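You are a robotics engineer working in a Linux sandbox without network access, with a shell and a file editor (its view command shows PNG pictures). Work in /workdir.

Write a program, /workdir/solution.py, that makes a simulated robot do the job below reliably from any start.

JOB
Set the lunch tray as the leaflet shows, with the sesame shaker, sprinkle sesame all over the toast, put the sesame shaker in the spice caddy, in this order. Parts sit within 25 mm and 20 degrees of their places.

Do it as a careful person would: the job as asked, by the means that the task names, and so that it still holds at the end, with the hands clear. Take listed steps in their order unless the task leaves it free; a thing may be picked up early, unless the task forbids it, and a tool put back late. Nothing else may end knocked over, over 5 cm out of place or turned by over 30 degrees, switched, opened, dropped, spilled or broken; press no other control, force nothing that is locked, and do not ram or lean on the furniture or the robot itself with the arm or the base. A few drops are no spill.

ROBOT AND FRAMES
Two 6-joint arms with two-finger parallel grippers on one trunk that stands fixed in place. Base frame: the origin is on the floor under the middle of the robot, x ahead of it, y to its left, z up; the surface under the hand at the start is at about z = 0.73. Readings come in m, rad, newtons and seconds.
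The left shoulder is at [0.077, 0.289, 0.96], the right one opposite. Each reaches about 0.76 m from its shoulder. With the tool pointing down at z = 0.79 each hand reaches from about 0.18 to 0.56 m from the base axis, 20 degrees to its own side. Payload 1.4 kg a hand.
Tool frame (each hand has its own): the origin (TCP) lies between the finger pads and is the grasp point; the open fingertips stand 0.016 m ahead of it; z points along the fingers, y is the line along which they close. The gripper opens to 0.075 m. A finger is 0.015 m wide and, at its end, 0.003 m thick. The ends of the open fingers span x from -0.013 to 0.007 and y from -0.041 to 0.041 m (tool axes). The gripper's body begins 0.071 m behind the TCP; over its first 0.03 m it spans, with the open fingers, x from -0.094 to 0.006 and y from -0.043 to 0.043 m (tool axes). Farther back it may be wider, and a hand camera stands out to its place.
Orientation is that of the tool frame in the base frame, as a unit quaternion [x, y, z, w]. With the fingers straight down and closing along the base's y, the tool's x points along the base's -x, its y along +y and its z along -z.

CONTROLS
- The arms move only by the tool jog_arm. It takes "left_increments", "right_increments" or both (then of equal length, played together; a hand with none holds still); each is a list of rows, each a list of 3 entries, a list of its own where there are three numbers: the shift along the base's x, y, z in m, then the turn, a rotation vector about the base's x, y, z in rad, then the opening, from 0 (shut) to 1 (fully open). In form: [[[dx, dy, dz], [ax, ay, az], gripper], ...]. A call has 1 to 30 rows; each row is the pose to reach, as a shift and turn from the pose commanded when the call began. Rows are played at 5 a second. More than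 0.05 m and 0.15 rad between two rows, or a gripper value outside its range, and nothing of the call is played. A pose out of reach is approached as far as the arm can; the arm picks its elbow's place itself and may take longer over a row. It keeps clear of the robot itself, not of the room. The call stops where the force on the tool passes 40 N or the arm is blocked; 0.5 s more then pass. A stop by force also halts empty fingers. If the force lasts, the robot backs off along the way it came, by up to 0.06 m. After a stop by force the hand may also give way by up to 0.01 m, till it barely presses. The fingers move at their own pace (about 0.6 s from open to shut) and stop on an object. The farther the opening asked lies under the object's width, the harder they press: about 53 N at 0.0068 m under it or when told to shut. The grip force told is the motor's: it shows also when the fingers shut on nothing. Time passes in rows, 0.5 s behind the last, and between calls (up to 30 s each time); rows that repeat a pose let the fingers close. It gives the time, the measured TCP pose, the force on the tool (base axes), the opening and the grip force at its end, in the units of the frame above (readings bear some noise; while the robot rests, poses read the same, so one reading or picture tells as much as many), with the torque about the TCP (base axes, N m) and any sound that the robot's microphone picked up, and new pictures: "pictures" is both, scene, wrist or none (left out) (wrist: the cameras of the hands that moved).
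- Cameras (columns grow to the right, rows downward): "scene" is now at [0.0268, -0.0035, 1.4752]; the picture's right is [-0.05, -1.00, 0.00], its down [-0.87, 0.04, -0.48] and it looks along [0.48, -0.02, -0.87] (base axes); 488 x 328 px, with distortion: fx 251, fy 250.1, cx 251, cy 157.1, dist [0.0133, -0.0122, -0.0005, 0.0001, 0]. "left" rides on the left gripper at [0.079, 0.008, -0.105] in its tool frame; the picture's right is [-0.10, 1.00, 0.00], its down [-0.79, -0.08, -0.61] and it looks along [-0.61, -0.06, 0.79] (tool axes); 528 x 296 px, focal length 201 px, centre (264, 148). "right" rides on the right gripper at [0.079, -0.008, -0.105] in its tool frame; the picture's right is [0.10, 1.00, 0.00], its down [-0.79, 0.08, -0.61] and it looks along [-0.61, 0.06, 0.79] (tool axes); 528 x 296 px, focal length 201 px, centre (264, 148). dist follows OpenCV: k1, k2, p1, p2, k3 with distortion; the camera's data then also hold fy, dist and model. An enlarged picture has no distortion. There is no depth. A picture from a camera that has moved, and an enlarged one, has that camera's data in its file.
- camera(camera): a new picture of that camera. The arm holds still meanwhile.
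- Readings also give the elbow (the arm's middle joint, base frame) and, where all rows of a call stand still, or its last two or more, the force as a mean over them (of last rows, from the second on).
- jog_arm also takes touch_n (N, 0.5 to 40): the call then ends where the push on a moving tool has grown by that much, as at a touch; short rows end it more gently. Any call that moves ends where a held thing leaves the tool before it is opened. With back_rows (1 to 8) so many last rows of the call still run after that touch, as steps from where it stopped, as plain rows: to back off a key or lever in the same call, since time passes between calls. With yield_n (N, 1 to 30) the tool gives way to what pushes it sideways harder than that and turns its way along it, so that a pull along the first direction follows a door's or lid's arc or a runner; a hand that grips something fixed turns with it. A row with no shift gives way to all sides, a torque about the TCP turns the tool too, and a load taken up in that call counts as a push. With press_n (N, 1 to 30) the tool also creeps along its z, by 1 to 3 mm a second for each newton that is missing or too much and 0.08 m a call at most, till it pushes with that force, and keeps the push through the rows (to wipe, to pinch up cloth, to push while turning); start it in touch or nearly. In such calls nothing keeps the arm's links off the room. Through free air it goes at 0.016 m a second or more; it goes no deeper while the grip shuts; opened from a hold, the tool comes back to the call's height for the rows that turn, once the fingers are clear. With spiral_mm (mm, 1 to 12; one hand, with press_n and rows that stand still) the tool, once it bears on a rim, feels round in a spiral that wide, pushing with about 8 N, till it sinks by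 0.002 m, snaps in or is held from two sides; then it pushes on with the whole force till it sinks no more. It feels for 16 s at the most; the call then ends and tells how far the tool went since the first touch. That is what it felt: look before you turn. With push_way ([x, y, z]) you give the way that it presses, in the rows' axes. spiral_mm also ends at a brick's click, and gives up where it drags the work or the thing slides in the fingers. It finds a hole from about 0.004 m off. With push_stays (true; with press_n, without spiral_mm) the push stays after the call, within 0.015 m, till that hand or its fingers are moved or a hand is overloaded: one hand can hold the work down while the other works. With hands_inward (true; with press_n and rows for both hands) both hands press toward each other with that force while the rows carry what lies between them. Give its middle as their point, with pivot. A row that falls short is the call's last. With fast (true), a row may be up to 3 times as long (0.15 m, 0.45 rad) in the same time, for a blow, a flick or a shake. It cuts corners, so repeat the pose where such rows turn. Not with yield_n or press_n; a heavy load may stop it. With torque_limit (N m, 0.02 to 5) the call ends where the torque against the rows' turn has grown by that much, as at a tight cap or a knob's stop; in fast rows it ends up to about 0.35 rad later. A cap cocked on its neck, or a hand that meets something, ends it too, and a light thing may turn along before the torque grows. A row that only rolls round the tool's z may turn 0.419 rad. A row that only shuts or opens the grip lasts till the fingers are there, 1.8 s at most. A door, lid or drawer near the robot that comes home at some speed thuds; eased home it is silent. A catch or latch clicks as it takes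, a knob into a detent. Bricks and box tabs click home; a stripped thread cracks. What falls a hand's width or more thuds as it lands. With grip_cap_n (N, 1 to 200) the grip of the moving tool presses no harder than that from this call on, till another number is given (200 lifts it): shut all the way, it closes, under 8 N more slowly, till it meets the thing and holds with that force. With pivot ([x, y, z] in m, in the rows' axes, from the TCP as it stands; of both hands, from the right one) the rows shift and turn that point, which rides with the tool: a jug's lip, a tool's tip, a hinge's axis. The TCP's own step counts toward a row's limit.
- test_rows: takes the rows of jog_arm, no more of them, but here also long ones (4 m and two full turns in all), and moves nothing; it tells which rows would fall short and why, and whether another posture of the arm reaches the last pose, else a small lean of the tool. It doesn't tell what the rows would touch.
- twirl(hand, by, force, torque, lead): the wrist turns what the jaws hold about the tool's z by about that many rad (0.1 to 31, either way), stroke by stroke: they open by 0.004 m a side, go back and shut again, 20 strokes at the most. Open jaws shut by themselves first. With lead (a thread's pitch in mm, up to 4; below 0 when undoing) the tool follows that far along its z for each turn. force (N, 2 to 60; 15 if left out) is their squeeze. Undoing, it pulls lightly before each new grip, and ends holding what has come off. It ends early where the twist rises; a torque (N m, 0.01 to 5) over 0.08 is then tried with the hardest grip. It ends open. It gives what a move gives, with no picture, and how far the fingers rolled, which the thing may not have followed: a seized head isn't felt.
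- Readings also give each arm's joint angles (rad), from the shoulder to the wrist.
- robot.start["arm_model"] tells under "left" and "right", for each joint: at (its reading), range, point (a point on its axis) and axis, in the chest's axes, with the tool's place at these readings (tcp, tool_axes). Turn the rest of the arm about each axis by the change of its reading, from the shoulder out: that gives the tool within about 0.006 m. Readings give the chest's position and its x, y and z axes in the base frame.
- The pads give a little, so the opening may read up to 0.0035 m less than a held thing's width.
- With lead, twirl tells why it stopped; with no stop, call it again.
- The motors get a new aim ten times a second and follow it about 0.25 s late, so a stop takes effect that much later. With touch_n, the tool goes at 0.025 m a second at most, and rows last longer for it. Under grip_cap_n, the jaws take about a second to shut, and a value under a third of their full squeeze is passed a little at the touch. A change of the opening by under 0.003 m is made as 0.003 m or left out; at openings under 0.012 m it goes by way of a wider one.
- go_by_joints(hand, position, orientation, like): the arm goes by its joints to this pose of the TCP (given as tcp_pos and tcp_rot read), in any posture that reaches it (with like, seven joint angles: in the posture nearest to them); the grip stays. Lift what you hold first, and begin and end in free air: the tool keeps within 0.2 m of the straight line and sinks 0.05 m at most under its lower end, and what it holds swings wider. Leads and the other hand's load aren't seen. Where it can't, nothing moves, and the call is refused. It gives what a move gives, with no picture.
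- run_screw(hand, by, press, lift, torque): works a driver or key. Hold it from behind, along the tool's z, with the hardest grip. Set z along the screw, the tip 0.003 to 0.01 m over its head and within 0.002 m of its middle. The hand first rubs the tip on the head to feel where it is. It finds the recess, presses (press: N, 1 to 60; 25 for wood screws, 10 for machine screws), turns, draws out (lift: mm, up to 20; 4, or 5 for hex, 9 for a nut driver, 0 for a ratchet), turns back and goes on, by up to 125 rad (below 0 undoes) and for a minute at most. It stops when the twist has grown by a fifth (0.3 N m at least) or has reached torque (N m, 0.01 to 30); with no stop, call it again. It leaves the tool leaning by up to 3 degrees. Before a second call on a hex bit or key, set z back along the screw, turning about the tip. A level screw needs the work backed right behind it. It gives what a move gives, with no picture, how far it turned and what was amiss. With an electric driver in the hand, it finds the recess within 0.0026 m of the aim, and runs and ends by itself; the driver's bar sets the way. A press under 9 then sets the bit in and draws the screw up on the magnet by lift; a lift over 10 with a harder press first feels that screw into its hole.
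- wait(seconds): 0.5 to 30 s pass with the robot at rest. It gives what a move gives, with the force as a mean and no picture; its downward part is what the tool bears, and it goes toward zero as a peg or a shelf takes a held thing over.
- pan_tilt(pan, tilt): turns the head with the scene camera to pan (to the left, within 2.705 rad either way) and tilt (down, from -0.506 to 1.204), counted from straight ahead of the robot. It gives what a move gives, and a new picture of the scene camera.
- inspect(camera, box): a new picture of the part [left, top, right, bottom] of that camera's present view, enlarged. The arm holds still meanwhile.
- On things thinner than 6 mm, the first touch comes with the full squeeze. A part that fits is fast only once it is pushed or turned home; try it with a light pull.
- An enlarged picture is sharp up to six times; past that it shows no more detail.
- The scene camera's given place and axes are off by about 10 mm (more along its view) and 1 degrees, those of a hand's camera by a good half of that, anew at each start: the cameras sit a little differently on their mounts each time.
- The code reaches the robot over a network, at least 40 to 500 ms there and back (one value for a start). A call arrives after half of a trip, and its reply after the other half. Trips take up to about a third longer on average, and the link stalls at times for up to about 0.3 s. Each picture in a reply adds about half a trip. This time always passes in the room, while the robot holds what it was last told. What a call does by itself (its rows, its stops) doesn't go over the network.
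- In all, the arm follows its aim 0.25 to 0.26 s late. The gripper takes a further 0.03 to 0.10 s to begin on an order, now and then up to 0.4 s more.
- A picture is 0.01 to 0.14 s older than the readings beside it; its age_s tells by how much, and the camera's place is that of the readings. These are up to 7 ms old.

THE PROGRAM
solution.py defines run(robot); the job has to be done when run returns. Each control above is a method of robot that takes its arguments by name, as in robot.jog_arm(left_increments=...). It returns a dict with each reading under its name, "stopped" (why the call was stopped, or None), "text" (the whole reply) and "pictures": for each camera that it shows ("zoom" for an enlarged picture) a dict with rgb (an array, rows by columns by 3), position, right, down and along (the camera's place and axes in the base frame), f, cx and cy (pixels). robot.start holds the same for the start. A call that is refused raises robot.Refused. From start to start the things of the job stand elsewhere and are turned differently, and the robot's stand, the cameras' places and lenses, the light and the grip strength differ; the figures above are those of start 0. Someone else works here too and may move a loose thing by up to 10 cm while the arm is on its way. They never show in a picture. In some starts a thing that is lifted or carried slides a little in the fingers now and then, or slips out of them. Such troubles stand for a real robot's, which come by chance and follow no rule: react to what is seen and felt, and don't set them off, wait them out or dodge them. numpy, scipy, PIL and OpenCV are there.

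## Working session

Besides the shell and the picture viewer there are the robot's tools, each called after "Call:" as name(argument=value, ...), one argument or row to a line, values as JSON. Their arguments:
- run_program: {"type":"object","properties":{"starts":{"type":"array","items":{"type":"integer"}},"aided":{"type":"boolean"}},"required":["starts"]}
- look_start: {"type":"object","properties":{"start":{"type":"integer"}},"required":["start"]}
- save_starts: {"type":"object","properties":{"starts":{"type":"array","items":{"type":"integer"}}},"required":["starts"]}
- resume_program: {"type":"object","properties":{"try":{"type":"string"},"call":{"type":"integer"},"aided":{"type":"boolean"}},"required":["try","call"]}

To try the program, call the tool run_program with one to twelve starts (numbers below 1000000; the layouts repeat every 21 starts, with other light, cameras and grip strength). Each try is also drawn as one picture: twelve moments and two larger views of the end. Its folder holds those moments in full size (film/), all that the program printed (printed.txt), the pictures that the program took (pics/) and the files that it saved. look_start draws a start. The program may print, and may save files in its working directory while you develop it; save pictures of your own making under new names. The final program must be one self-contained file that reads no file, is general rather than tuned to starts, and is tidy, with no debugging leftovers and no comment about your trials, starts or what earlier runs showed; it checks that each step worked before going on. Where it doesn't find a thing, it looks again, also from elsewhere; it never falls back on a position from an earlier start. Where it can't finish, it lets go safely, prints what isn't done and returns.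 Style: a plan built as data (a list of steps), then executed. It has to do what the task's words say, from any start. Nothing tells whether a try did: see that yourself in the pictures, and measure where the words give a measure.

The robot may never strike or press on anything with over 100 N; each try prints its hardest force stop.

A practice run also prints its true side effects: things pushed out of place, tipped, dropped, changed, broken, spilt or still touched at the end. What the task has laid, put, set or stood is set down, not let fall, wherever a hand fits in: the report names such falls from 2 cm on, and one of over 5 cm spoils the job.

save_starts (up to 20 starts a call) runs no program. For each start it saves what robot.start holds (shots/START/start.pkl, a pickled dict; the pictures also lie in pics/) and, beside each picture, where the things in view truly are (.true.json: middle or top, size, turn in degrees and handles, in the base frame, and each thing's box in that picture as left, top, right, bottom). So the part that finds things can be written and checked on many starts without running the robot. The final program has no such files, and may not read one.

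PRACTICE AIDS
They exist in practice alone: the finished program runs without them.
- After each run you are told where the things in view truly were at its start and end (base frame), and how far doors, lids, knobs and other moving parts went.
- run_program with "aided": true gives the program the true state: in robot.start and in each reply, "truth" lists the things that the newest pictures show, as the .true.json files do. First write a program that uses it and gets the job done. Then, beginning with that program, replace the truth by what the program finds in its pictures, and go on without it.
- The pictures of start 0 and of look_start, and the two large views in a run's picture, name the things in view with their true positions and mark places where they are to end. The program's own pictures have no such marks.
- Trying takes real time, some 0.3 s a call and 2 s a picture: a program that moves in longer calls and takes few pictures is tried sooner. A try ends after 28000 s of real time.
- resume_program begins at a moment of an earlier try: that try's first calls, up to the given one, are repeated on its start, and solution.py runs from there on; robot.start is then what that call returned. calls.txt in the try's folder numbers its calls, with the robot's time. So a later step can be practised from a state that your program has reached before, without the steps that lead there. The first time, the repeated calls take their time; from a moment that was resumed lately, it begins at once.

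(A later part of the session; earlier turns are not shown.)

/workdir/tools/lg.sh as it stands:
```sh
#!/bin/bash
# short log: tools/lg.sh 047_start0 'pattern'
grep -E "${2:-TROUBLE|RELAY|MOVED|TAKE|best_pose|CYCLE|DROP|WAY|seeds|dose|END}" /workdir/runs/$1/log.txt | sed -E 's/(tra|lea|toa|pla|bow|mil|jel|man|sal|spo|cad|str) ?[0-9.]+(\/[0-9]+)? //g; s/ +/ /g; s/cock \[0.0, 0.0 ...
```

Call:
run_program(
  starts=[12,144,1,3,6,5,18,10,11,9],
  aided=true,
)

```text
start 12: the program ran to its end; ended at 1045 s after 568 calls; force stops 0; side effects: none; picture: runs/053_start12/film.png
truly, at the start (base frame, m): lunch tray middle [0.479, -0.001, 0.738], turned -90.0 degrees; toast plate middle [0.348, 0.342, 0.74], turned -91.0 degrees; goulash bowl middle [0.33, -0.298, 0.758], turned -20.0 degrees; sprout salad dish middle [0.465, -0.265, 0.747], turned -90.0 degrees; small milk pack middle [0.644, -0.451, 0.766], turned 156.0 degrees; mandarin middle [0.32, -0.48, 0.75], turned -118.0 degrees; grape jelly cup middle [0.656, -0.324, 0.747], turned 87.0 degrees; school spoon middle [0.559, -0.422, 0.746], turned -94.0 degrees; drinking straw middle [0.61, -0.248, 0.797], turned -101.0 degrees; sesame shaker middle [0.49, 0.245, 0.773], turned -156.0 degrees; honey toast middle [0.348, 0.342, 0.743]; caddy top [0.533, 0.376, 0.735], turned -9.0 degrees; spoon rest middle [0.56, -0.414, 0.736], turned -94.0 degrees; spice caddy middle [0.533, 0.376, 0.741], turned -9.0 degrees
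truly, at the end (base frame, m): lunch tray middle [0.479, -0.001, 0.738], turned -90.0 degrees; toast plate middle [0.451, 0.066, 0.744], turned -84.0 degrees; goulash bowl middle [0.455, -0.104, 0.762], turned -23.0 degrees; sprout salad dish middle [0.56, -0.028, 0.751], turned -87.0 degrees; small milk pack middle [0.568, -0.137, 0.77], turned 180.0 degrees; mandarin middle [0.579, 0.135, 0.754], turned 30.0 degrees; grape jelly cup middle [0.579, 0.062, 0.751], turned 72.0 degrees; school spoon middle [0.372, -0.088, 0.738], turned -91.0 degrees; drinking straw middle [0.567, -0.138, 0.799], turned -105.0 degrees; sesame shaker middle [0.535, 0.376, 0.778], turned -125.0 degrees; honey toast middle [0.452, 0.057, 0.747]; caddy top [0.533, 0.376, 0.735], turned -9.0 degrees
Slip: the plate slipped out of the fingers
Slip: the milk slipped out of the fingers
Trouble: the mandarin isn't where it was

start 144: the program ran to its end; ended at 1252 s after 650 calls; force stops 0; side effects: none; picture: runs/053_start144/film.png
truly, at the start (base frame, m): lunch tray middle [0.44, 0.08, 0.738], turned -91.0 degrees; toast plate middle [0.299, 0.442, 0.74], turned -91.0 degrees; goulash bowl middle [0.361, -0.423, 0.758], turned -49.0 degrees; sprout salad dish middle [0.326, -0.218, 0.747], turned -127.0 degrees; small milk pack middle [0.663, -0.188, 0.766], turned -84.0 degrees; mandarin middle [0.213, -0.4, 0.75], turned 76.0 degrees; grape jelly cup middle [0.21, -0.307, 0.747], turned 51.0 degrees; school spoon middle [0.537, -0.327, 0.746], turned -93.0 degrees; drinking straw middle [0.569, -0.172, 0.797], turned -102.0 degrees; sesame shaker middle [0.476, 0.335, 0.773], turned -176.0 degrees; honey toast middle [0.3, 0.441, 0.743]; caddy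 top [0.472, 0.452, 0.735], turned 169.0 degrees; spoon rest middle [0.538, -0.319, 0.736], turned -93.0 degrees
truly, at the end (base frame, m): lunch tray middle [0.44, 0.08, 0.738], turned -91.0 degrees; toast plate middle [0.41, 0.151, 0.744], turned -104.0 degrees; goulash bowl middle [0.414, -0.023, 0.762], turned -49.0 degrees; sprout salad dish middle [0.524, 0.055, 0.751], turned -113.0 degrees; small milk pack middle [0.529, -0.058, 0.77], turned 0.0 degrees; mandarin middle [0.536, 0.217, 0.754], turned -3.0 degrees; grape jelly cup middle [0.542, 0.14, 0.751], turned 79.0 degrees; school spoon middle [0.333, -0.003, 0.738], turned -91.0 degrees; drinking straw middle [0.528, -0.058, 0.799], turned -75.0 degrees; sesame shaker middle [0.471, 0.456, 0.778], turned 155.0 degrees; honey toast middle [0.41, 0.151, 0.747]; caddy top [0.472, 0.452, 0.735], turned 169.0 degrees; spice caddy middle [0.472, 0.452, 0.741], turned 169.0 degrees
Trouble: no way to carry the straw
Trouble: no way to carry the straw
Trouble: no way to carry the straw
Slip: the mandarin slipped out of the fingers

start 1: the program ran to its end; ended at 1652 s after 883 calls; force stops 3, the hardest at 49 N; side effects: none; picture: runs/053_start1/film.png
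truly, at the start (base frame, m): lunch tray middle [0.356, 0.016, 0.738], turned 91.0 degrees; toast plate middle [0.295, 0.332, 0.74], turned -84.0 degrees; goulash bowl middle [0.277, -0.272, 0.758], turned 10.0 degrees; sprout salad dish middle [0.424, -0.232, 0.747], turned -94.0 degrees; small milk pack middle [0.283, -0.538, 0.766], turned -42.0 degrees; mandarin middle [0.266, -0.457, 0.75], turned 178.0 degrees; grape jelly cup middle [0.625, -0.389, 0.747], turned 27.0 degrees; school spoon middle [0.463, -0.371, 0.746], turned -95.0 degrees; drinking straw middle [0.603, -0.226, 0.797], turned -68.0 degrees; sesame shaker middle [0.517, 0.245, 0.773], turned -145.0 degrees; honey toast middle [0.296, 0.332, 0.743]; caddy top [0.478, 0.384, 0.735], turned -67.0 degrees; spice caddy middle [0.478, 0.384, 0.741], turned -67.0 degrees; spoon rest middle [0.463, -0.364, 0.736], turned -95.0 degrees; school lunch leaflet middle [0.71, 0.065, 0.863], turned -81.0 degrees; straw holder middle [0.603, -0.226, 0.747], turned -68.0 degrees
truly, at the end (base frame, m): lunch tray middle [0.356, 0.016, 0.738], turned 91.0 degrees; toast plate middle [0.323, 0.087, 0.744], turned -66.0 degrees; goulash bowl middle [0.333, -0.09, 0.762], turned 13.0 degrees; sprout salad dish middle [0.44, -0.008, 0.751], turned -98.0 degrees; small milk pack middle [0.45, -0.116, 0.77], turned 1.0 degrees; mandarin middle [0.454, 0.148, 0.754], turned 179.0 degrees; grape jelly cup middle [0.455, 0.082, 0.751], turned 58.0 degrees; school spoon middle [0.251, -0.074, 0.738], turned -90.0 degrees; drinking straw middle [0.451, -0.115, 0.799], turned -59.0 degrees; sesame shaker middle [0.507, 0.444, 0.778], turned 96.0 degrees; honey toast middle [0.322, 0.087, 0.747]; caddy top [0.505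, 0.445, 0.735], turned -35.0 degrees
Slip: the plate slipped out of the fingers
Slip: the shaker slipped out of the fingers
Trouble: the left arm was stopped: stopped in row 3 (left hand): the force on the tool passed its limit at 49 N (the readings are from after the stop); the commanded pose is now the measured one
Trouble: the left arm was stopped: stopped in row 10 (left hand): the force on the tool passed its limit at 42 N (the readings are from after the stop); the commanded pose is now the measured one
Trouble: the left arm was stopped: stopped in row 10 (left hand): the force on the tool passed its limit at 41 N (the readings are from after the stop); the commanded pose is now the measured one
Trouble: the left arm was stopped: stopped in row 7 (left hand): the arm was blocked; the commanded pose is now the measured one
Trouble: the left arm was stopped: stopped in row 7 (left hand): the arm was blocked; the commanded pose is now the measured one
Trouble: the left arm was stopped: stopped in row 6 (left hand): the arm was blocked; the commanded pose is now the measured one
Trouble: the left arm was stopped: stopped in row 5 (left hand): the arm was blocked; the commanded pose is now the measured one
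Trouble: the left arm was stopped: stopped in row 7 (left hand): the arm was blocked; the commanded pose is now the measured one
Trouble: the shaker isn't where it was
Not done: sprinkle shaker, toast

start 3: the program ran to its end; ended at 1017 s after 467 calls; force stops 0; side effects: none; picture: runs/053_start3/film.png
truly, at the start (base frame, m): lunch tray middle [0.423, 0.075, 0.738], turned -5.0 degrees; toast plate middle [0.352, 0.397, 0.74], turned -77.0 degrees; goulash bowl middle [0.309, -0.256, 0.758], turned -57.0 degrees; sprout salad dish middle [0.478, -0.189, 0.747], turned -101.0 degrees; small milk pack middle [0.619, -0.283, 0.766], turned -35.0 degrees; mandarin middle [0.467, -0.295, 0.75], turned 15.0 degrees; grape jelly cup middle [0.491, -0.495, 0.747], turned -176.0 degrees; school spoon middle [0.543, -0.364, 0.746], turned -89.0 degrees; drinking straw middle [0.575, -0.201, 0.797], turned -86.0 degrees; sesame shaker middle [0.528, 0.283, 0.773], turned -30.0 degrees; honey toast middle [0.352, 0.396, 0.743]; caddy top [0.586, 0.422, 0.735], turned -84.0 degrees; spoon rest middle [0.543, -0.356, 0.736], turned -89.0 degrees
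truly, at the end (base frame, m): lunch tray middle [0.423, 0.075, 0.738], turned -5.0 degrees; toast plate middle [0.496, 0.099, 0.744], turned -60.0 degrees; goulash bowl middle [0.32, 0.11, 0.762], turned -61.0 degrees; sprout salad dish middle [0.393, 0.0, 0.751], turned -103.0 degrees; small milk pack middle [0.283, -0.004, 0.77], turned -7.0 degrees; mandarin middle [0.549, -0.028, 0.754], turned 10.0 degrees; grape jelly cup middle [0.472, -0.028, 0.751], turned 179.0 degrees; school spoon middle [0.346, 0.189, 0.738], turned 176.0 degrees; sesame shaker middle [0.589, 0.42, 0.778], turned -40.0 degrees; honey toast middle [0.497, 0.098, 0.747]; caddy top [0.586, 0.422, 0.735], turned -84.0 degrees

start 6: the program ran to its end; ended at 1095 s after 559 calls; force stops 0; side effects: none; picture: runs/053_start6/film.png
truly, at the start (base frame, m): lunch tray middle [0.475, 0.045, 0.738], turned -90.0 degrees; toast plate middle [0.403, 0.38, 0.74], turned -99.0 degrees; goulash bowl middle [0.396, -0.274, 0.758], turned 89.0 degrees; sprout salad dish middle [0.793, -0.199, 0.747], turned 0.0 degrees; small milk pack middle [0.525, -0.205, 0.766], turned -145.0 degrees; mandarin middle [0.473, -0.498, 0.75], turned 37.0 degrees; grape jelly cup middle [0.506, -0.41, 0.747], turned -27.0 degrees; school spoon middle [0.676, -0.273, 0.746], turned -100.0 degrees; drinking straw middle [0.606, -0.209, 0.797], turned -72.0 degrees; sesame shaker middle [0.582, 0.293, 0.773], turned -123.0 degrees; honey toast middle [0.403, 0.379, 0.743]; caddy top [0.668, 0.432, 0.735], turned -93.0 degrees
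truly, at the end (base frame, m): lunch tray middle [0.475, 0.045, 0.738], turned -90.0 degrees; toast plate middle [0.443, 0.116, 0.744], turned -120.0 degrees; goulash bowl middle [0.452, -0.061, 0.762], turned 87.0 degrees; sprout salad dish middle [0.802, -0.195, 0.747], turned -3.0 degrees; small milk pack middle [0.56, -0.091, 0.77], turned -179.0 degrees; mandarin middle [0.567, 0.182, 0.754], turned 51.0 degrees; grape jelly cup middle [0.573, 0.109, 0.751], turned -12.0 degrees; school spoon middle [0.37, -0.042, 0.738], turned -90.0 degrees; sesame shaker middle [0.677, 0.432, 0.778], turned -123.0 degrees; honey toast middle [0.442, 0.116, 0.747]; caddy top [0.668, 0.432, 0.735], turned -93.0 degrees
Slip: the salad slipped out of the fingers
Trouble: no grip for the salad
Trouble: no grip for the salad
Trouble: no grip for the salad
Trouble: no grip for the salad
Trouble: no grip for the salad
Trouble: no grip for the salad
Trouble: no grip for the salad
Not done: set_thing salad, tray

start 5: the program ran to its end; ended at 979 s after 507 calls; force stops 0; side effects: none; picture: runs/053_start5/film.png
truly, at the start (base frame, m): lunch tray middle [0.289, 0.044, 0.738], turned -89.0 degrees; toast plate middle [0.257, 0.406, 0.74], turned -82.0 degrees; goulash bowl middle [0.229, -0.494, 0.758], turned 50.0 degrees; sprout salad dish middle [0.348, -0.239, 0.747], turned -93.0 degrees; small milk pack middle [0.34, -0.366, 0.766], turned -95.0 degrees; mandarin middle [0.237, -0.237, 0.75], turned 108.0 degrees; grape jelly cup middle [0.607, -0.288, 0.747], turned -149.0 degrees; school spoon middle [0.47, -0.318, 0.746], turned -97.0 degrees; drinking straw middle [0.5, -0.074, 0.797], turned -80.0 degrees; sesame shaker middle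 [0.518, 0.268, 0.773], turned -99.0 degrees; honey toast middle [0.257, 0.405, 0.743]; caddy top [0.448, 0.423, 0.735], turned -123.0 degrees; spoon rest middle [0.471, -0.311, 0.736], turned -97.0 degrees; straw holder middle [0.499, -0.074, 0.747], turned -80.0 degrees
truly, at the end (base frame, m): lunch tray middle [0.315, 0.045, 0.738], turned -90.0 degrees; toast plate middle [0.285, 0.118, 0.744], turned -83.0 degrees; goulash bowl middle [0.281, -0.064, 0.762], turned 47.0 degrees; sprout salad dish middle [0.395, 0.02, 0.751], turned -92.0 degrees; small milk pack middle [0.402, -0.09, 0.77], turned -90.0 degrees; mandarin middle [0.409, 0.181, 0.754], turned 63.0 degrees; grape jelly cup middle [0.412, 0.106, 0.751], turned -103.0 degrees; school spoon middle [0.207, -0.044, 0.738], turned -91.0 degrees; sesame shaker middle [0.445, 0.422, 0.778], turned 0.0 degrees; honey toast middle [0.285, 0.118, 0.747]; caddy top [0.448, 0.423, 0.735], turned -123.0 degrees
Trouble: the right arm was stopped: out of reach
Trouble: the left arm was stopped: out of reach

start 18: the program ran to its end; ended at 1191 s after 675 calls; force stops 0; side effects: none; picture: runs/053_start18/film.png
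truly, at the start (base frame, m): lunch tray middle [0.44, 0.08, 0.738], turned -91.0 degrees; toast plate middle [0.299, 0.442, 0.74], turned -91.0 degrees; goulash bowl middle [0.361, -0.423, 0.758], turned -49.0 degrees; sprout salad dish middle [0.326, -0.218, 0.747], turned -127.0 degrees; small milk pack middle [0.663, -0.188, 0.766], turned -84.0 degrees; mandarin middle [0.213, -0.4, 0.75], turned 76.0 degrees; grape jelly cup middle [0.21, -0.307, 0.747], turned 51.0 degrees; school spoon middle [0.537, -0.327, 0.746], turned -93.0 degrees; drinking straw middle [0.569, -0.172, 0.797], turned -102.0 degrees; sesame shaker middle [0.476, 0.335, 0.773], turned -176.0 degrees; honey toast middle [0.3, 0.441, 0.743]; caddy top [0.472, 0.452, 0.735], turned 169.0 degrees; straw holder middle [0.569, -0.172, 0.747], turned -102.0 degrees; spice caddy middle [0.472, 0.452, 0.741], turned 169.0 degrees; school lunch leaflet middle [0.716, 0.163, 0.863], turned -94.0 degrees; spoon rest middle [0.538, -0.319, 0.736], turned -93.0 degrees
truly, at the end (base frame, m): lunch tray middle [0.44, 0.08, 0.738], turned -91.0 degrees; toast plate middle [0.409, 0.153, 0.744], turned -102.0 degrees; goulash bowl middle [0.414, -0.025, 0.762], turned -53.0 degrees; sprout salad dish middle [0.526, 0.051, 0.751], turned -79.0 degrees; small milk pack middle [0.526, -0.054, 0.77], turned -91.0 degrees; mandarin middle [0.537, 0.211, 0.754], turned -166.0 degrees; grape jelly cup middle [0.541, 0.142, 0.751], turned 49.0 degrees; school spoon middle [0.332, -0.003, 0.738], turned -91.0 degrees; sesame shaker middle [0.472, 0.466, 0.778], turned -50.0 degrees; honey toast middle [0.409, 0.153, 0.747]; caddy top [0.472, 0.453, 0.735], turned 169.0 degrees; spice caddy middle [0.472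, 0.453, 0.741], turned 169.0 degrees
Trouble: the salad isn't where it was
Trouble: no way to carry the straw
Trouble: no way to carry the straw
Trouble: no way to carry the straw
Trouble: the fingers didn't close on the straw

start 10: the program ran to its end; ended at 1619 s after 737 calls; force stops 0; side effects: none; picture: runs/053_start10/film.png
truly, at the start (base frame, m): lunch tray middle [0.421, 0.058, 0.738], turned -90.0 degrees; toast plate middle [0.42, 0.446, 0.74], turned -114.0 degrees; goulash bowl middle [0.326, -0.239, 0.758], turned 7.0 degrees; sprout salad dish middle [0.471, -0.203, 0.747], turned -93.0 degrees; small milk pack middle [0.442, -0.342, 0.766], turned 179.0 degrees; mandarin middle [0.361, -0.463, 0.75], turned -116.0 degrees; grape jelly cup middle [0.34, -0.362, 0.747], turned -172.0 degrees; school spoon middle [0.617, -0.34, 0.746], turned -110.0 degrees; drinking straw middle [0.607, -0.132, 0.797], turned -89.0 degrees; sesame shaker middle [0.622, 0.209, 0.773], turned 111.0 degrees; honey toast middle [0.42, 0.445, 0.743]; caddy top [0.635, 0.34, 0.735], turned 111.0 degrees; straw holder middle [0.607, -0.132, 0.747], turned -89.0 degrees
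truly, at the end (base frame, m): lunch tray middle [0.421, 0.058, 0.738], turned -90.0 degrees; toast plate middle [0.389, 0.131, 0.744], turned -116.0 degrees; goulash bowl middle [0.4, -0.045, 0.762], turned 4.0 degrees; sprout salad dish middle [0.507, 0.036, 0.751], turned -96.0 degrees; small milk pack middle [0.512, -0.073, 0.77], turned -180.0 degrees; mandarin middle [0.518, 0.199, 0.754], turned -101.0 degrees; grape jelly cup middle [0.521, 0.122, 0.751], turned -149.0 degrees; school spoon middle [0.315, -0.026, 0.738], turned -90.0 degrees; drinking straw middle [0.513, -0.073, 0.799], turned -105.0 degrees; sesame shaker middle [0.639, 0.337, 0.778], turned 116.0 degrees; honey toast middle [0.385, 0.131, 0.747]; caddy top [0.635, 0.34, 0.735], turned 111.0 degrees
Trouble: no way to carry the jelly
Trouble: no way to carry the jelly
Trouble: no way to carry the jelly

start 11: the program ran to its end; ended at 962 s after 481 calls; force stops 0; side effects: none; picture: runs/053_start11/film.png
truly, at the start (base frame, m): lunch tray middle [0.414, 0.049, 0.738], turned 178.0 degrees; toast plate middle [0.345, 0.337, 0.74], turned -91.0 degrees; goulash bowl middle [0.31, -0.241, 0.758], turned -109.0 degrees; sprout salad dish middle [0.462, -0.186, 0.747], turned -165.0 degrees; small milk pack middle [0.736, -0.316, 0.766], turned 174.0 degrees; mandarin middle [0.436, -0.348, 0.75], turned -52.0 degrees; grape jelly cup middle [0.357, -0.489, 0.747], turned -91.0 degrees; school spoon middle [0.588, -0.308, 0.746], turned -97.0 degrees; drinking straw middle [0.567, -0.172, 0.797], turned -89.0 degrees; sesame shaker middle [0.502, 0.29, 0.773], turned 179.0 degrees; honey toast middle [0.345, 0.336, 0.743]; caddy top [0.604, 0.408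, 0.735], turned 151.0 degrees
truly, at the end (base frame, m): lunch tray middle [0.414, 0.049, 0.738], turned 178.0 degrees; toast plate middle [0.487, 0.077, 0.744], turned -83.0 degrees; goulash bowl middle [0.308, 0.079, 0.762], turned -114.0 degrees; sprout salad dish middle [0.388, -0.031, 0.751], turned -170.0 degrees; small milk pack middle [0.277, -0.037, 0.77], turned -92.0 degrees; mandarin middle [0.545, -0.051, 0.754], turned -39.0 degrees; grape jelly cup middle [0.471, -0.053, 0.751], turned -94.0 degrees; school spoon middle [0.33, 0.158, 0.738], turned 178.0 degrees; sesame shaker middle [0.607, 0.407, 0.778], turned -166.0 degrees; honey toast middle [0.486, 0.076, 0.747]; caddy top [0.604, 0.408, 0.735], turned 151.0 degrees

start 9: the program ran to its end; ended at 1010 s after 590 calls; force stops 0; side effects: none; picture: runs/053_start9/film.png
truly, at the start (base frame, m): lunch tray middle [0.355, -0.095, 0.738], turned -91.0 degrees; toast plate middle [0.301, 0.212, 0.74], turned -88.0 degrees; goulash bowl middle [0.268, -0.389, 0.758], turned -90.0 degrees; sprout salad dish middle [0.402, -0.372, 0.747], turned -11.0 degrees; small milk pack middle [0.463, -0.634, 0.766], turned -149.0 degrees; mandarin middle [0.317, -0.506, 0.75], turned -51.0 degrees; grape jelly cup middle [0.357, -0.597, 0.747], turned -10.0 degrees; school spoon middle [0.519, -0.406, 0.746], turned -70.0 degrees; drinking straw middle [0.569, -0.215, 0.797], turned -86.0 degrees; sesame shaker middle [0.54, 0.014, 0.773], turned 71.0 degrees; honey toast middle [0.302, 0.211, 0.743]; caddy top [0.487, 0.194, 0.735], turned -71.0 degrees; spice caddy middle [0.487, 0.194, 0.741], turned -71.0 degrees; spoon rest middle [0.517, -0.398, 0.736], turned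 -70.0 degrees; straw holder middle [0.569, -0.215, 0.747], turned -86.0 degrees
truly, at the end (base frame, m): lunch tray middle [0.355, -0.095, 0.738], turned -91.0 degrees; toast plate middle [0.327, -0.023, 0.744], turned -89.0 degrees; goulash bowl middle [0.329, -0.198, 0.762], turned -90.0 degrees; sprout salad dish middle [0.436, -0.12, 0.751], turned -14.0 degrees; small milk pack middle [0.441, -0.23, 0.77], turned -91.0 degrees; mandarin middle [0.454, 0.033, 0.754], turned -54.0 degrees; grape jelly cup middle [0.456, -0.036, 0.751], turned -13.0 degrees; school spoon middle [0.248, -0.182, 0.738], turned -90.0 degrees; drinking straw middle [0.442, -0.229, 0.799], turned -75.0 degrees; sesame shaker middle [0.488, 0.196, 0.778], turned 71.0 degrees; honey toast middle [0.327, -0.024, 0.747]; caddy top [0.487, 0.194, 0.735], turned -71.0 degrees
Trouble: the fingers didn't close on the straw
```

```bash
cd /workdir; tools/lg.sh 053_start1 'TROUBLE|RELAY|MOVED|TAKE|best_pose|SLID|FIRM|seeds|dose|END|shaker pos|fingers|scan|  ! |reach err' 200 | awk '/TAKE shaker/{f=1} f' | head -130
```

```text
[399] TAKE shaker left tilt 56 at [-2.1 0.6 52.3] cost 5.2 cpu 24
[402] look l shaker d [ 3 0 3 -3 -8 3] sha 1.00/16 | shaker pos [527.6 233.4 730. ] tilt 0.0 TRUE [0.517, 0.245, 0.773] z0 0.73 tilt 0 yaw -145.0
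[404] look l shaker d [ 0 0 1 0 -3 -2] sha 1.00/16 | shaker pos [526. 234.5 729.8] tilt 0.0 TRUE [0.517, 0.245, 0.773] z0 0.73 tilt 0 yaw -145.0
[408] reach err [ 2.1 -0.6 2.3 -9.1 -7.5 2. ] F [ 1.6 0.9 -2. ]
[409] fingers 0.000 width 0.0405 grip 51.2 F [ 1.4 0.9 -0.7]
[413] look l None d [ 0 0 0 -2 0 1] sha 0.68/19 | shaker pos [525.2 234. 740.9] tilt 0.4 TRUE [0.515, 0.245, 0.785] z0 0.741 tilt 1 yaw -144.0
[417] seeds [0 0 0 0 0 0 0 0 0] n 67 on 16 
[418] look l None d [0 0 0 0 0 0] sha 0.53/19 | shaker pos [300.1 440.4 742. ] tilt 0.5 TRUE [0.286, 0.453, 0.786] z0 0.742 tilt 4 yaw -39.0
[422] look l plate d [ 1 0 1 0 -2 2] sha 0.63/19 | shaker pos [408.3 110.4 791.3] tilt 0.3 TRUE [0.397, 0.122, 0.835] z0 0.79 tilt 4 yaw -143.0
[437] look l None d [ 1 0 1 -1 -3 1] sha 0.89/19 | shaker pos [405.6 111.4 768.9] tilt 0.6 TRUE [0.397, 0.122, 0.813] z0 0.77 tilt 0 yaw -143.0
[437] dose spots [0 1 2 3 4] tips [121. 122.2 123.4 124.6 125.8] way [60. 10.] mouth [63. 64. 74. 77. 68.]
[441] seeds [36 8 6 5 26 10 4 12 19] n 241 on 183 
[442] look l None d [0 0 0 0 0 0] sha 0.63/19 | shaker pos [295.5 442. 740.1] tilt 0.2 TRUE [0.284, 0.454, 0.783] z0 0.739 tilt 3 yaw -37.0
[446] look l plate d [0 1 0 2 0 1] sha 0.67/18 | shaker pos [406.7 107.3 789.3] tilt 0.5 TRUE [0.397, 0.119, 0.833] z0 0.789 tilt 2 yaw -122.0
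[461] look l None d [0 0 0 0 0 1] sha 0.61/18 | shaker pos [407.6 107.3 767.3] tilt 0.6 TRUE [0.398, 0.119, 0.811] z0 0.767 tilt 3 yaw -122.0
[461] dose spots [1 2 3 5 6] tips [127. 128.2 129.4 130.6 131.8] way [70. 20.] mouth [67. 82. 68. 73. 80.]
[464] seeds [54 72 9 5 23 59 47 15 20] n 509 on 413 
[465] look l None d [ 0 0 0 1 -1 1] sha 0.50/18 | shaker pos [303.9 439.7 742.9] tilt 0.6 TRUE [0.293, 0.451, 0.786] z0 0.742 tilt 2 yaw -48.0
[468] look l plate d [0 0 0 2 0 1] sha 0.67/18 | shaker pos [379.6 131.9 790.7] tilt 0.3 TRUE [0.369, 0.144, 0.834] z0 0.79 tilt 2 yaw -122.0
[479] look l None d [ 0 0 0 -1 -1 1] sha 0.61/18 | shaker pos [377. 131.9 767.8] tilt 0.5 TRUE [0.366, 0.143, 0.812] z0 0.767 tilt 3 yaw -123.0
[479] dose spots [2 3 7] tips [133. 134. 135.] way [70. 20.] mouth [ 96. 86. 114.]
[482] seeds [55 70 15 4 23 59 45 23 20] n 556 on 440 
[483] look l None d [0 0 0 0 0 0] sha 0.50/18 | shaker pos [299.5 439.7 743.2] tilt 0.3 TRUE [0.287, 0.45, 0.786] z0 0.741 tilt 4 yaw -47.0
[486] look l plate d [ 1 0 1 0 -4 2] sha 0.67/18 | shaker pos [380.8 131. 789.2] tilt 0.6 TRUE [0.368, 0.143, 0.832] z0 0.788 tilt 3 yaw -122.0
[495] look l None d [ 0 0 1 -2 -2 2] sha 0.67/18 | shaker pos [377.7 133.2 767.3] tilt 0.7 TRUE [0.366, 0.145, 0.81] z0 0.767 tilt 1 yaw -123.0
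[495] dose spots [2 3] tips [136. 136.2] way [70. 20.] mouth [111. 95.]
[497] ! jog_arm stopped in row 23 (left hand): the held thing left the tool; the commanded pose is now the measured one stopped in row 23 (left hand): the held thing left the tool; the commanded pose 
[497] TROUBLE the shaker slipped out of the fingers
[505] scan missing {'shaker'} cad0.84
[505] best_pose 1 0.77 [342.8 355.2 775.8] tilt 8 head -136 TRUE [0.329, 0.364, 0.773] z0 0.73 tilt 0 yaw 145.0
[505] best_pose 1 0.03 [356.8 9.9 777.9] tilt 22 head 43 TRUE [0.329, 0.364, 0.773] z0 0.73 tilt 0 yaw 145.0
[505] best_pose 1 0.09 [ 686.8 -149.6 775.9] tilt 43 head -4 TRUE [0.329, 0.364, 0.773] z0 0.73 tilt 0 yaw 145.0
[514] best_pose 3 0.38 [342.5 354.1 774.1] tilt 1 head -129 TRUE [0.329, 0.364, 0.773] z0 0.73 tilt 0 yaw 145.0
[514] TAKE shaker left tilt 52 at [-0.2 -0.9 54. ] cost 4.4 cpu 33
[516] look l shaker d [ 2 0 1 -5 -8 8] sha 0.69/16 | shaker pos [342.1 351.3 730. ] tilt 0.0 TRUE [0.329, 0.364, 0.773] z0 0.73 tilt 0 yaw 145.0
[518] look l shaker d [ 0 1 0 2 -3 2] sha 0.94/17 | shaker pos [341.9 350.9 730. ] tilt 0.0 TRUE [0.329, 0.364, 0.773] z0 0.73 tilt 0 yaw 145.0
[523] fingers 0.000 width 0.0407 grip 51.4 F [0.3 0.3 0.4]
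[527] look l None d [ 0 0 0 0 -3 0] sha 1.00/26 | shaker pos [343.5 351.6 744.2] tilt 0.4 TRUE [0.331, 0.365, 0.786] z0 0.743 tilt 0 yaw 145.0
[530] seeds [50 84 20 6 16 59 54 23 16] n 558 on 440 
[531] look l None d [ 0 0 0 0 -3 1] sha 1.00/26 | shaker pos [299.7 439.7 740.8] tilt 0.1 TRUE [0.288, 0.452, 0.782] z0 0.738 tilt 0 yaw 145.0
[534] look l plate d [ 1 1 0 -3 0 8] sha 1.00/26 | shaker pos [286.9 287.7 743.5] tilt 0.4 TRUE [0.276, 0.3, 0.785] z0 0.742 tilt 1 yaw 94.0
[541] look l None d [ 0 -1 0 -2 0 1] sha 1.00/26 | shaker pos [289.4 288.5 741.5] tilt 0.5 TRUE [0.279, 0.3, 0.783] z0 0.74 tilt 1 yaw 93.0
[541] dose spots [3] tips [130.4] way [190. 280.] mouth [85.]
[544] seeds [49 86 21 5 19 62 55 22 18] n 559 on 440 
[545] look l None d [ 0 0 1 -4 -1 3] sha 1.00/26 | shaker pos [298.5 438.7 743. ] tilt 0.4 TRUE [0.286, 0.45, 0.783] z0 0.739 tilt 0 yaw 154.0
[548] look l plate d [ 1 1 0 1 -2 2] sha 0.96/26 | shaker pos [325.4 266.1 740.5] tilt 0.6 TRUE [0.314, 0.279, 0.782] z0 0.738 tilt 1 yaw 113.0
[555] look l None d [ 0 0 0 -2 -2 0] sha 0.92/26 | shaker pos [324.4 265.6 740.8] tilt 0.6 TRUE [0.313, 0.277, 0.782] z0 0.739 tilt 1 yaw 116.0
[555] dose spots [3] tips [131.6] way [200. 290.] mouth [88.]
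[558] seeds [52 88 21 6 16 62 54 22 18] n 564 on 446 
[559] look l None d [ 0 0 0 0 -1 1] sha 1.00/25 | shaker pos [299.1 441.4 742.4] tilt 0.2 TRUE [0.288, 0.452, 0.782] z0 0.739 tilt 1 yaw 147.0
[562] look l plate d [0 0 0 0 3 3] sha 1.00/26 | shaker pos [281.5 302.8 742.6] tilt 0.1 TRUE [0.27, 0.315, 0.784] z0 0.741 tilt 0 yaw 107.0
[569] look l None d [ 0 0 0 -1 2 1] sha 0.96/26 | shaker pos [284. 303.4 740.8] tilt 0.5 TRUE [0.273, 0.314, 0.783] z0 0.739 tilt 0 yaw 107.0
[569] dose spots [3] tips [132.8] way [200. 280.] mouth [90.]
[572] seeds [50 87 22 6 17 62 56 24 19] n 570 on 451 
[573] look l None d [ 0 0 0 0 -3 0] sha 1.00/25 | shaker pos [299.9 439.9 741.9] tilt 0.1 TRUE [0.289, 0.451, 0.782] z0 0.739 tilt 0 yaw 152.0
[576] look l plate d [0 0 0 0 1 4] sha 0.96/26 | shaker pos [280.6 302.1 743.2] tilt 0.9 TRUE [0.269, 0.315, 0.785] z0 0.741 tilt 1 yaw 107.0
[583] look l None d [ 0 -1 0 -2 0 -2] sha 1.00/26 | shaker pos [282.4 305.7 740.3] tilt 0.6 TRUE [0.272, 0.316, 0.782] z0 0.739 tilt 0 yaw 107.0
[583] dose spots [3] tips [133.] way [200. 280.] mouth [91.]
[586] seeds [51 89 21 6 16 59 58 23 19] n 575 on 450 
[587] look l None d [ 0 0 0 0 -1 0] sha 0.92/25 | shaker pos [300. 439.6 741.5] tilt 0.2 TRUE [0.288, 0.451, 0.781] z0 0.738 tilt 0 yaw 152.0
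[590] look l plate d [ 1 0 0 0 -1 3] sha 0.52/25 | shaker pos [280.2 304.7 743.1] tilt 1.2 TRUE [0.27, 0.316, 0.773] z0 0.73 tilt 0 yaw 110.0
[597] look l None d [ 0 0 0 -2 -1 0] sha 0.52/25 | shaker pos [282.4 306.8 742.8] tilt 0.5 TRUE [0.272, 0.317, 0.773] z0 0.73 tilt 1 yaw 110.0
[597] dose spots [3] tips [133.2] way [200. 280.] mouth [91.]
[600] seeds [53 85 22 6 19 60 56 22 18] n 572 on 447 
[601] look l None d [ 0 0 0 -3 0 2] sha 0.54/24 | shaker pos [302.2 438.9 744.3] tilt 1.3 TRUE [0.292, 0.449, 0.773] z0 0.73 tilt 0 yaw 155.0
[601] NOT FIRM
[604] look l None d [ 0 0 0 0 -1 0] sha 0.52/25 | shaker pos [301. 441.6 743.8] tilt 0.5 TRUE [0.291, 0.451, 0.774] z0 0.73 tilt 2 yaw 155.0
[606] look l None d [ 0 0 0 0 -1 0] sha 0.52/25 | shaker pos [300.4 442.1 743.5] tilt 0.4 TRUE [0.29, 0.451, 0.774] z0 0.73 tilt 1 yaw 155.0
[609] reach err [ -3.1 2.2 -6.1 31.4 18.6 -10.7] F [-1.7 2.2 16.1]
[611] fingers 0.051 width 0.0510 grip 0.0 F [ 1.3 -0.5 8.4]
[619] scan missing sha0.58 cad0.84
[619] TAKE shaker left tilt 52 at [-0.7 0.7 54. ] cost 4.4 cpu 40
[621] look l shaker d [ 0 0 0 -2 -1 3] sha 0.88/16 | shaker pos [304.5 434.3 730. ] tilt 0.0 TRUE [0.291, 0.447, 0.773] z0 0.73 tilt 0 yaw 157.0
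[623] look l shaker d [ 0 0 0 0 -1 1] sha 1.00/17 | shaker pos [304.4 434.2 730.1] tilt 0.0 TRUE [0.291, 0.447, 0.773] z0 0.73 tilt 0 yaw 157.0
[629] fingers 0.000 width 0.0405 grip 51.1 F [-0.1 -0.8 0.8]
[633] look l None d [ 0 0 0 -1 -1 2] sha 1.00/25 | shaker pos [304.8 435.5 745.7] tilt 0.4 TRUE [0.292, 0.448, 0.787] z0 0.744 tilt 0 yaw 158.0
[636] seeds [51 76 22 5 17 49 64 24 18] n 563 on 433 
[637] look l None d [ 0 0 0 -2 -1 1] sha 1.00/26 | shaker pos [299.3 439.6 747.1] tilt 0.0 TRUE [0.287, 0.451, 0.788] z0 0.745 tilt 0 yaw 157.0
[640] look l plate d [ 0 1 -1 3 1 2] sha 0.96/26 | shaker pos [325. 272.9 739.2] tilt 0.6 TRUE [0.313, 0.285, 0.781] z0 0.738 tilt 0 yaw 122.0
[642] ! jog_arm stopped in row 3 (left hand): the force on the tool passed its limit at 49 N (the readings are from after the stop); the commanded pose is now the measured one stops so far: 1, the har
[642] TROUBLE the left arm was stopped: stopped in row 3 (left hand): the force on the tool passed its limit at 49 N (the readings are from after the stop); the commanded pose is now the measured one
[643] ! jog_arm None stops so far: 1, the hardest at 49 N
[644] ! jog_arm None stops so far: 1, the hardest at 49 N
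[645] ! jog_arm None stops so far: 1, the hardest at 49 N
[646] ! jog_arm None stops so far: 1, the hardest at 49 N
[647] SLID shaker dz -23 swing 0
[647] look l None d [ 0 -2 2 -16 4 5] sha 0.22/9 | shaker pos [296.5 420.3 755.8] tilt 7.4 TRUE [0.296, 0.416, 0.768] z0 0.722 tilt 63 yaw 177.0
[648] ! jog_arm None stops so far: 1, the hardest at 49 N
[649] ! jog_arm None stops so far: 1, the hardest at 49 N
[650] ! jog_arm None stops so far: 1, the hardest at 49 N
[650] reach err [-1.9 -2.3 -1.7 -4.4 21.8 -5.7] F [-0.9 -3.3 14. ]
[651] SLID shaker dz -34 swing 0
[651] look l None d [ 0 0 0 0 -2 0] sha 0.38/8 | shaker pos [303.2 442.6 757.7] tilt 1.4 TRUE [0.303, 0.436, 0.77] z0 0.724 tilt 60 yaw 171.0
[652] ! jog_arm None stops so far: 1, the hardest at 49 N
[653] ! jog_arm stopped in row 10 (left hand): the force on the tool passed its limit at 42 N (the readings are from after the stop); the commanded pose is now the measured one stops so far: 2, the ha
[653] TROUBLE the left arm was stopped: stopped in row 10 (left hand): the force on the tool passed its limit at 42 N (the readings are from after the stop); the commanded pose is now the measured one
[659] scan missing cad0.83
[660] ! jog_arm None stops so far: 2, the hardest at 49 N
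[661] ! jog_arm None stops so far: 2, the hardest at 49 N
[662] seeds [46 85 18 6 20 64 55 21 20] n 569 on 447 
[663] SLID shaker dz -24 swing -0
[663] look l None d [ 1 0 1 -4 -3 4] sha 0.25/8 | shaker pos [312.9 440.7 756.4] tilt 4.7 TRUE [0.314, 0.439, 0.768] z0 0.724 tilt 63 yaw 178.0
[663] NOT FIRM
[664] ! jog_arm None stops so far: 2, the hardest at 49 N
[665] ! jog_arm None stops so far: 2, the hardest at 49 N
[666] SLID shaker dz -25 swing -0
[666] look l None d [ 0 0 1 -5 0 2] sha 0.38/8 | shaker pos [305.2 434.2 756. ] tilt 3.5 TRUE [0.306, 0.433, 0.768] z0 0.723 tilt 62 yaw -178.0
[667] ! jog_arm None stops so far: 2, the hardest at 49 N
[668] ! jog_arm None stops so far: 2, the hardest at 49 N
[669] ! jog_arm None stops so far: 2, the hardest at 49 N
[669] reach err [ 0.3 0.4 -1. 10.1 -2. -4.1] F [ 3.9 -2.7 12.8]
[670] SLID shaker dz -33 swing 0
[670] look l None d [ 0 -1 1 -6 0 1] sha 0.25/8 | shaker pos [299.7 438.1 757.7] tilt 0.9 TRUE [0.302, 0.435, 0.77] z0 0.724 tilt 60 yaw 178.0
[671] ! jog_arm None stops so far: 2, the hardest at 49 N
[672] ! jog_arm stopped in row 10 (left hand): the force on the tool passed its limit at 41 N (the readings are from after the stop); the commanded pose is now the measured one stops so far: 3, the ha
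[672] TROUBLE the left arm was stopped: stopped in row 10 (left hand): the force on the tool passed its limit at 41 N (the readings are from after the stop); the commanded pose is now the measured one
[673] ! jog_arm None stops so far: 3, the hardest at 49 N
[674] ! jog_arm None stops so far: 3, the hardest at 49 N
[680] scan missing cad0.84
[681] ! jog_arm None stops so far: 3, the hardest at 49 N
[682] ! jog_arm None stops so far: 3, the hardest at 49 N
[683] seeds [49 72 22 6 17 50 59 22 16] n 561 on 429 
[684] SLID shaker dz -25 swing 0
[684] look l None d [ 0 0 1 -7 0 4] sha 0.33/9 | shaker pos [309.5 439. 755.1] tilt 3.4 TRUE [0.311, 0.44, 0.768] z0 0.724 tilt 63 yaw -174.0
[684] NOT FIRM
[685] ! jog_arm None stops so far: 3, the hardest at 49 N
[686] ! jog_arm None stops so far: 3, the hardest at 49 N
[687] SLID shaker dz -26 swing -0
[687] look l None d [ 0 0 0 -2 -1 1] sha 0.33/9 | shaker pos [306.2 437.1 753.7] tilt 3.1 TRUE [0.309, 0.44, 0.768] z0 0.724 tilt 63 yaw -172.0
[688] ! jog_arm None stops so far: 3, the hardest at 49 N
```

```bash
cd /workdir; tools/lg.sh 053_start6 'TROUBLE|RELAY|MOVED|TAKE|salad|  ! |reach err|fingers|travel' 220 | awk '/TAKE salad/{f=1} f' | head -24;  for s in 144 18 10 5; do echo == $s; tools/lg.sh 053_start$s 'TROUBLE|RELAY|MOVED|TAKE (str|jel|sha)|best_pose|ENTER' 170 | head -24; done
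```

```text
[102] TAKE salad right tilt 21 at [-34.7 -25. 38.3] cock [0.3, -0.52, 0.0] cost 15.7 cpu 9
[105] look r salad d [ 0 0 -1 -1 3 0] | salad pos [ 790.5 -202.2 730. ] tilt 0.0 TRUE [0.793, -0.199, 0.747] z0 0.73 tilt 0 yaw 0.0
[107] look r salad d [ 0 -1 -1 2 0 0] | salad pos [ 790.5 -202.2 730. ] tilt 0.0 TRUE [0.793, -0.199, 0.747] z0 0.73 tilt 0 yaw 0.0
[112] MOVED sprout salad dish [ 796. -198. 747.] -> [ 794. -198. 762.] tilt 33 yaw 2.0 -3.0
[112] fingers 0.000 width 0.0034 grip 55.2 F [5.2 0. 0.2]
[116] look r None d [0 0 0 0 0 0] | salad pos [ 802.3 -195.2 773.3] tilt 34.7 TRUE [0.795, -0.196, 0.775] z0 0.728 tilt 32 yaw -3.0
[117] ! jog_arm stopped in row 5 (right hand): the held thing left the tool; the commanded pose is now the measured one stopped in row 5 (right hand): the held thing left the tool; the commanded pose is now the measured 
[117] TROUBLE the salad slipped out of the fingers
[126] RELAY None
[126] TROUBLE no grip for the salad
[132] RELAY None
[132] TROUBLE no grip for the salad
[138] RELAY None
[138] TROUBLE no grip for the salad
[144] RELAY None
[144] TROUBLE no grip for the salad
[150] RELAY None
[150] TROUBLE no grip for the salad
[156] RELAY None
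[156] TROUBLE no grip for the salad
[162] RELAY None
[162] TROUBLE no grip for the salad
[168] TAKE milk right tilt 33 at [-1.9 0. 51.1] cost 0.7 cpu 137
[179] fingers 0.000 width 0.0529 grip 10.2 F [ 0.9 -0.4 3.5]
== 144
[38] MOVED toast plate [299. 442. 740.] -> [310. 441. 740.] tilt 0 yaw -91.0 -97.0
[168] TAKE straw right tilt 24 at [ -2.5 -0.7 111.2] cost 1.2 cpu 13
[210] TROUBLE no way to carry the straw
[218] TROUBLE no way to carry the straw
[226] TROUBLE no way to carry the straw
[242] best_pose 1 1.51 [ 341.6 -424.4 771.8] tilt 63 head 37 TRUE [0.365, -0.434, 0.733] z0 0.729 tilt 90 yaw -73.0
[242] best_pose 1 -0.00 [ 29.3 -581.5 759.7] tilt 64 head -105 TRUE [0.365, -0.434, 0.733] z0 0.729 tilt 90 yaw -73.0
[242] best_pose 1 -0.00 [ 29.2 -582.3 759.7] tilt 64 head -105 TRUE [0.365, -0.434, 0.733] z0 0.729 tilt 90 yaw -73.0
[251] best_pose 3 1.12 [ 359.4 -445.1 734.7] tilt 90 head 17 TRUE [0.365, -0.434, 0.733] z0 0.729 tilt 90 yaw -73.0
[308] ENTER 0.0006
[319] RELAY [ 320. -160. 730.]
[330] TROUBLE the mandarin slipped out of the fingers
[368] RELAY [ 260. -120. 730.]
[368] TAKE jelly right tilt 24 at [ 0.3 -0.2 35.1] cost 0.2 cpu 33
[396] TAKE jelly left tilt 33 at [ 0. 2.5 34. ] cost 1.0 cpu 35
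[463] TAKE shaker left tilt 56 at [-2.2 0. 52.3] cost 4.2 cpu 39
[563] TAKE shaker left tilt 56 at [-1.9 1.1 52.3] cost 4.2 cpu 44
== 18
[35] MOVED toast plate [299. 442. 740.] -> [308. 441. 740.] tilt 0 yaw -91.0 -95.0
[99] MOVED sprout salad dish [ 326. -218. 747.] -> [ 249. -199. 747.] tilt 0 yaw -127.0 -129.0
[100] TROUBLE the salad isn't where it was
[205] TAKE straw right tilt 24 at [ -2.2 -1.3 111.2] cost 1.1 cpu 18
[243] TROUBLE no way to carry the straw
[251] TROUBLE no way to carry the straw
[259] TROUBLE no way to carry the straw
[278] best_pose 1 0.88 [ 298.1 -460.4 794.2] tilt 0 head -43 TRUE [0.312, -0.469, 0.793] z0 0.73 tilt 1 yaw -106.0
[278] best_pose 1 -0.00 [ -25.4 -621.2 759.7] tilt 64 head -105 TRUE [0.312, -0.469, 0.793] z0 0.73 tilt 1 yaw -106.0
[278] best_pose 1 -0.00 [ -25.5 -622.1 759.7] tilt 64 head -105 TRUE [0.312, -0.469, 0.793] z0 0.73 tilt 1 yaw -106.0
[287] best_pose 3 0.63 [ 298.8 -462.3 792.7] tilt 1 head -69 TRUE [0.312, -0.469, 0.793] z0 0.73 tilt 1 yaw -106.0
[287] TAKE straw right tilt 24 at [ 1.3 -2.2 111.2] cost 1.2 cpu 27
[304] MOVED drinking straw [ 312. -469. 793.] -> [ 269. -514. 734.] tilt 89 yaw -106.0 -42.0
[341] TROUBLE the fingers didn't close on the straw
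[349] best_pose 1 1.21 [ 247.4 -492. 756.4] tilt 69 head -147 TRUE [0.269, -0.514, 0.733] z0 0.729 tilt 90 yaw -41.0
[349] best_pose 1 -0.00 [ -26.2 -631.4 759.7] tilt 64 head -105 TRUE [0.269, -0.514, 0.733] z0 0.729 tilt 90 yaw -41.0
[349] best_pose 1 -0.00 [ -26.3 -632.3 759.7] tilt 64 head -105 TRUE [0.269, -0.514, 0.733] z0 0.729 tilt 90 yaw -41.0
[356] best_pose 3 0.87 [ 255.9 -507.2 732.9] tilt 90 head -132 TRUE [0.269, -0.514, 0.733] z0 0.729 tilt 90 yaw -41.0
[401] ENTER 0.0006
[412] RELAY [ 260. -120. 730.]
[478] RELAY [ 320. -140. 730.]
[478] TAKE jelly right tilt 24 at [ 0.2 -0.2 35.1] cost 0.2 cpu 42
[506] TAKE jelly left tilt 24 at [-1.5 1.5 34.3] cost 0.8 cpu 44
[568] TAKE shaker left tilt 56 at [-1.6 1.6 52.3] cost 4.2 cpu 49
== 10
[38] MOVED toast plate [420. 446. 740.] -> [429. 442. 740.] tilt 0 yaw -114.0 -121.0
[180] TAKE straw right tilt 33 at [ -3. 0. 110.8] cost 1.4 cpu 13
[244] ENTER 0.0006
[255] RELAY [ 320. -200. 730.]
[325] TAKE jelly right tilt 33 at [-2.1 -1.2 34. ] cost 2.4 cpu 22
[357] TAKE jelly right tilt 33 at [-2.1 -1.2 34. ] cost 2.5 cpu 24
[395] TROUBLE no way to carry the jelly
[401] best_pose 1 2.84 [ 296.9 -456.1 750.8] tilt 9 head 112 TRUE [0.296, -0.441, 0.747] z0 0.73 tilt 0 yaw -171.0
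[401] best_pose 1 2.82 [ 297. -456.1 750.7] tilt 10 head 109 TRUE [0.296, -0.441, 0.747] z0 0.73 tilt 0 yaw -171.0
[401] best_pose 1 0.20 [351.1 50.7 753.1] tilt 81 head 68 TRUE [0.296, -0.441, 0.747] z0 0.73 tilt 0 yaw -171.0
[410] best_pose 3 2.45 [ 296.4 -456.8 750.1] tilt 4 head -4 TRUE [0.296, -0.441, 0.747] z0 0.73 tilt 0 yaw -171.0
[410] TAKE jelly right tilt 33 at [-2.1 -1.2 34. ] cost 2.5 cpu 30
[440] TAKE jelly right tilt 33 at [-2.1 -1.2 34. ] cost 2.5 cpu 33
[469] TROUBLE no way to carry the jelly
[475] best_pose 1 2.84 [ 297.5 -457.4 750.7] tilt 11 head 123 TRUE [0.296, -0.442, 0.747] z0 0.73 tilt 0 yaw -169.0
[475] best_pose 1 2.80 [ 297. -456.7 753.3] tilt 13 head 125 TRUE [0.296, -0.442, 0.747] z0 0.73 tilt 0 yaw -169.0
[475] best_pose 1 0.20 [351.1 50.7 753.2] tilt 81 head 68 TRUE [0.296, -0.442, 0.747] z0 0.73 tilt 0 yaw -169.0
[484] best_pose 3 2.44 [ 296.8 -458.8 749.8] tilt 5 head 4 TRUE [0.296, -0.442, 0.747] z0 0.73 tilt 0 yaw -169.0
[484] TAKE jelly right tilt 33 at [-2.1 -1.2 34. ] cost 2.4 cpu 39
[518] TAKE jelly right tilt 33 at [-2.1 -1.2 34. ] cost 2.5 cpu 41
[550] TROUBLE no way to carry the jelly
[556] best_pose 1 2.84 [ 297.4 -456.5 752. ] tilt 11 head 121 TRUE [0.296, -0.442, 0.747] z0 0.73 tilt 0 yaw -168.0
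[556] best_pose 1 2.81 [ 297.2 -456.6 752.7] tilt 15 head 111 TRUE [0.296, -0.442, 0.747] z0 0.73 tilt 0 yaw -168.0
[556] best_pose 1 0.20 [351.1 50.7 753.1] tilt 81 head 67 TRUE [0.296, -0.442, 0.747] z0 0.73 tilt 0 yaw -168.0
== 5
[80] TROUBLE the right arm was stopped: out of reach
[181] TAKE straw right tilt 12 at [ 0.1 -0.1 112.1] cost 0.8 cpu 15
[250] ENTER 0.0006
[275] MOVED mandarin [ 237. -237. 750.] -> [ 244. -238. 750.] tilt 0 yaw 108.0 107.0
[305] TAKE jelly right tilt 24 at [-2.1 0. 34.3] cost 1.0 cpu 19
[356] MOVED lunch tray [288. 44. 738.] -> [308. 45. 738.] tilt 0 yaw -89.0 -90.0
[356] MOVED toast plate [258. 117. 744.] -> [278. 118. 744.] tilt 0 yaw -82.0 -83.0
[356] MOVED goulash bowl [257. -65. 762.] -> [274. -64. 762.] tilt 0 yaw 48.0 47.0
[356] MOVED sprout salad dish [370. 20. 751.] -> [388. 20. 751.] tilt 0 yaw -91.0 -92.0
[356] MOVED small milk pack [379. -90. 770.] -> [396. -90. 770.] tilt 0 yaw -89.0 -90.0
[356] MOVED mandarin [382. 180. 754.] -> [402. 180. 754.] tilt 0 yaw 63.0 63.0
[356] MOVED grape jelly cup [385. 106. 751.] -> [405. 106. 751.] tilt 0 yaw -103.0 -103.0
[357] MOVED lunch tray [308. 45. 738.] -> [314. 45. 738.] tilt 0 yaw -90.0 -90.0
[357] MOVED toast plate [278. 118. 744.] -> [284. 118. 744.] tilt 0 yaw -83.0 -82.0
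[357] MOVED goulash bowl [274. -64. 762.] -> [280. -64. 762.] tilt 0 yaw 47.0 47.0
[357] MOVED sprout salad dish [388. 20. 751.] -> [394. 20. 751.] tilt 0 yaw -92.0 -92.0
[357] MOVED small milk pack [396. -90. 770.] -> [402. -90. 770.] tilt 0 yaw -90.0 -90.0
[357] MOVED mandarin [402. 180. 754.] -> [408. 181. 754.] tilt 0 yaw 63.0 64.0
[357] MOVED grape jelly cup [405. 106. 751.] -> [411. 106. 751.] tilt 0 yaw -103.0 -103.0
[358] TROUBLE the left arm was stopped: out of reach
[362] MOVED drinking straw [380. -91. 799.] -> [402. -91. 799.] tilt 0 yaw -89.0 -90.0
[402] TAKE shaker left tilt 56 at [-2.2 0. 52.3] cost 4.8 cpu 26
```

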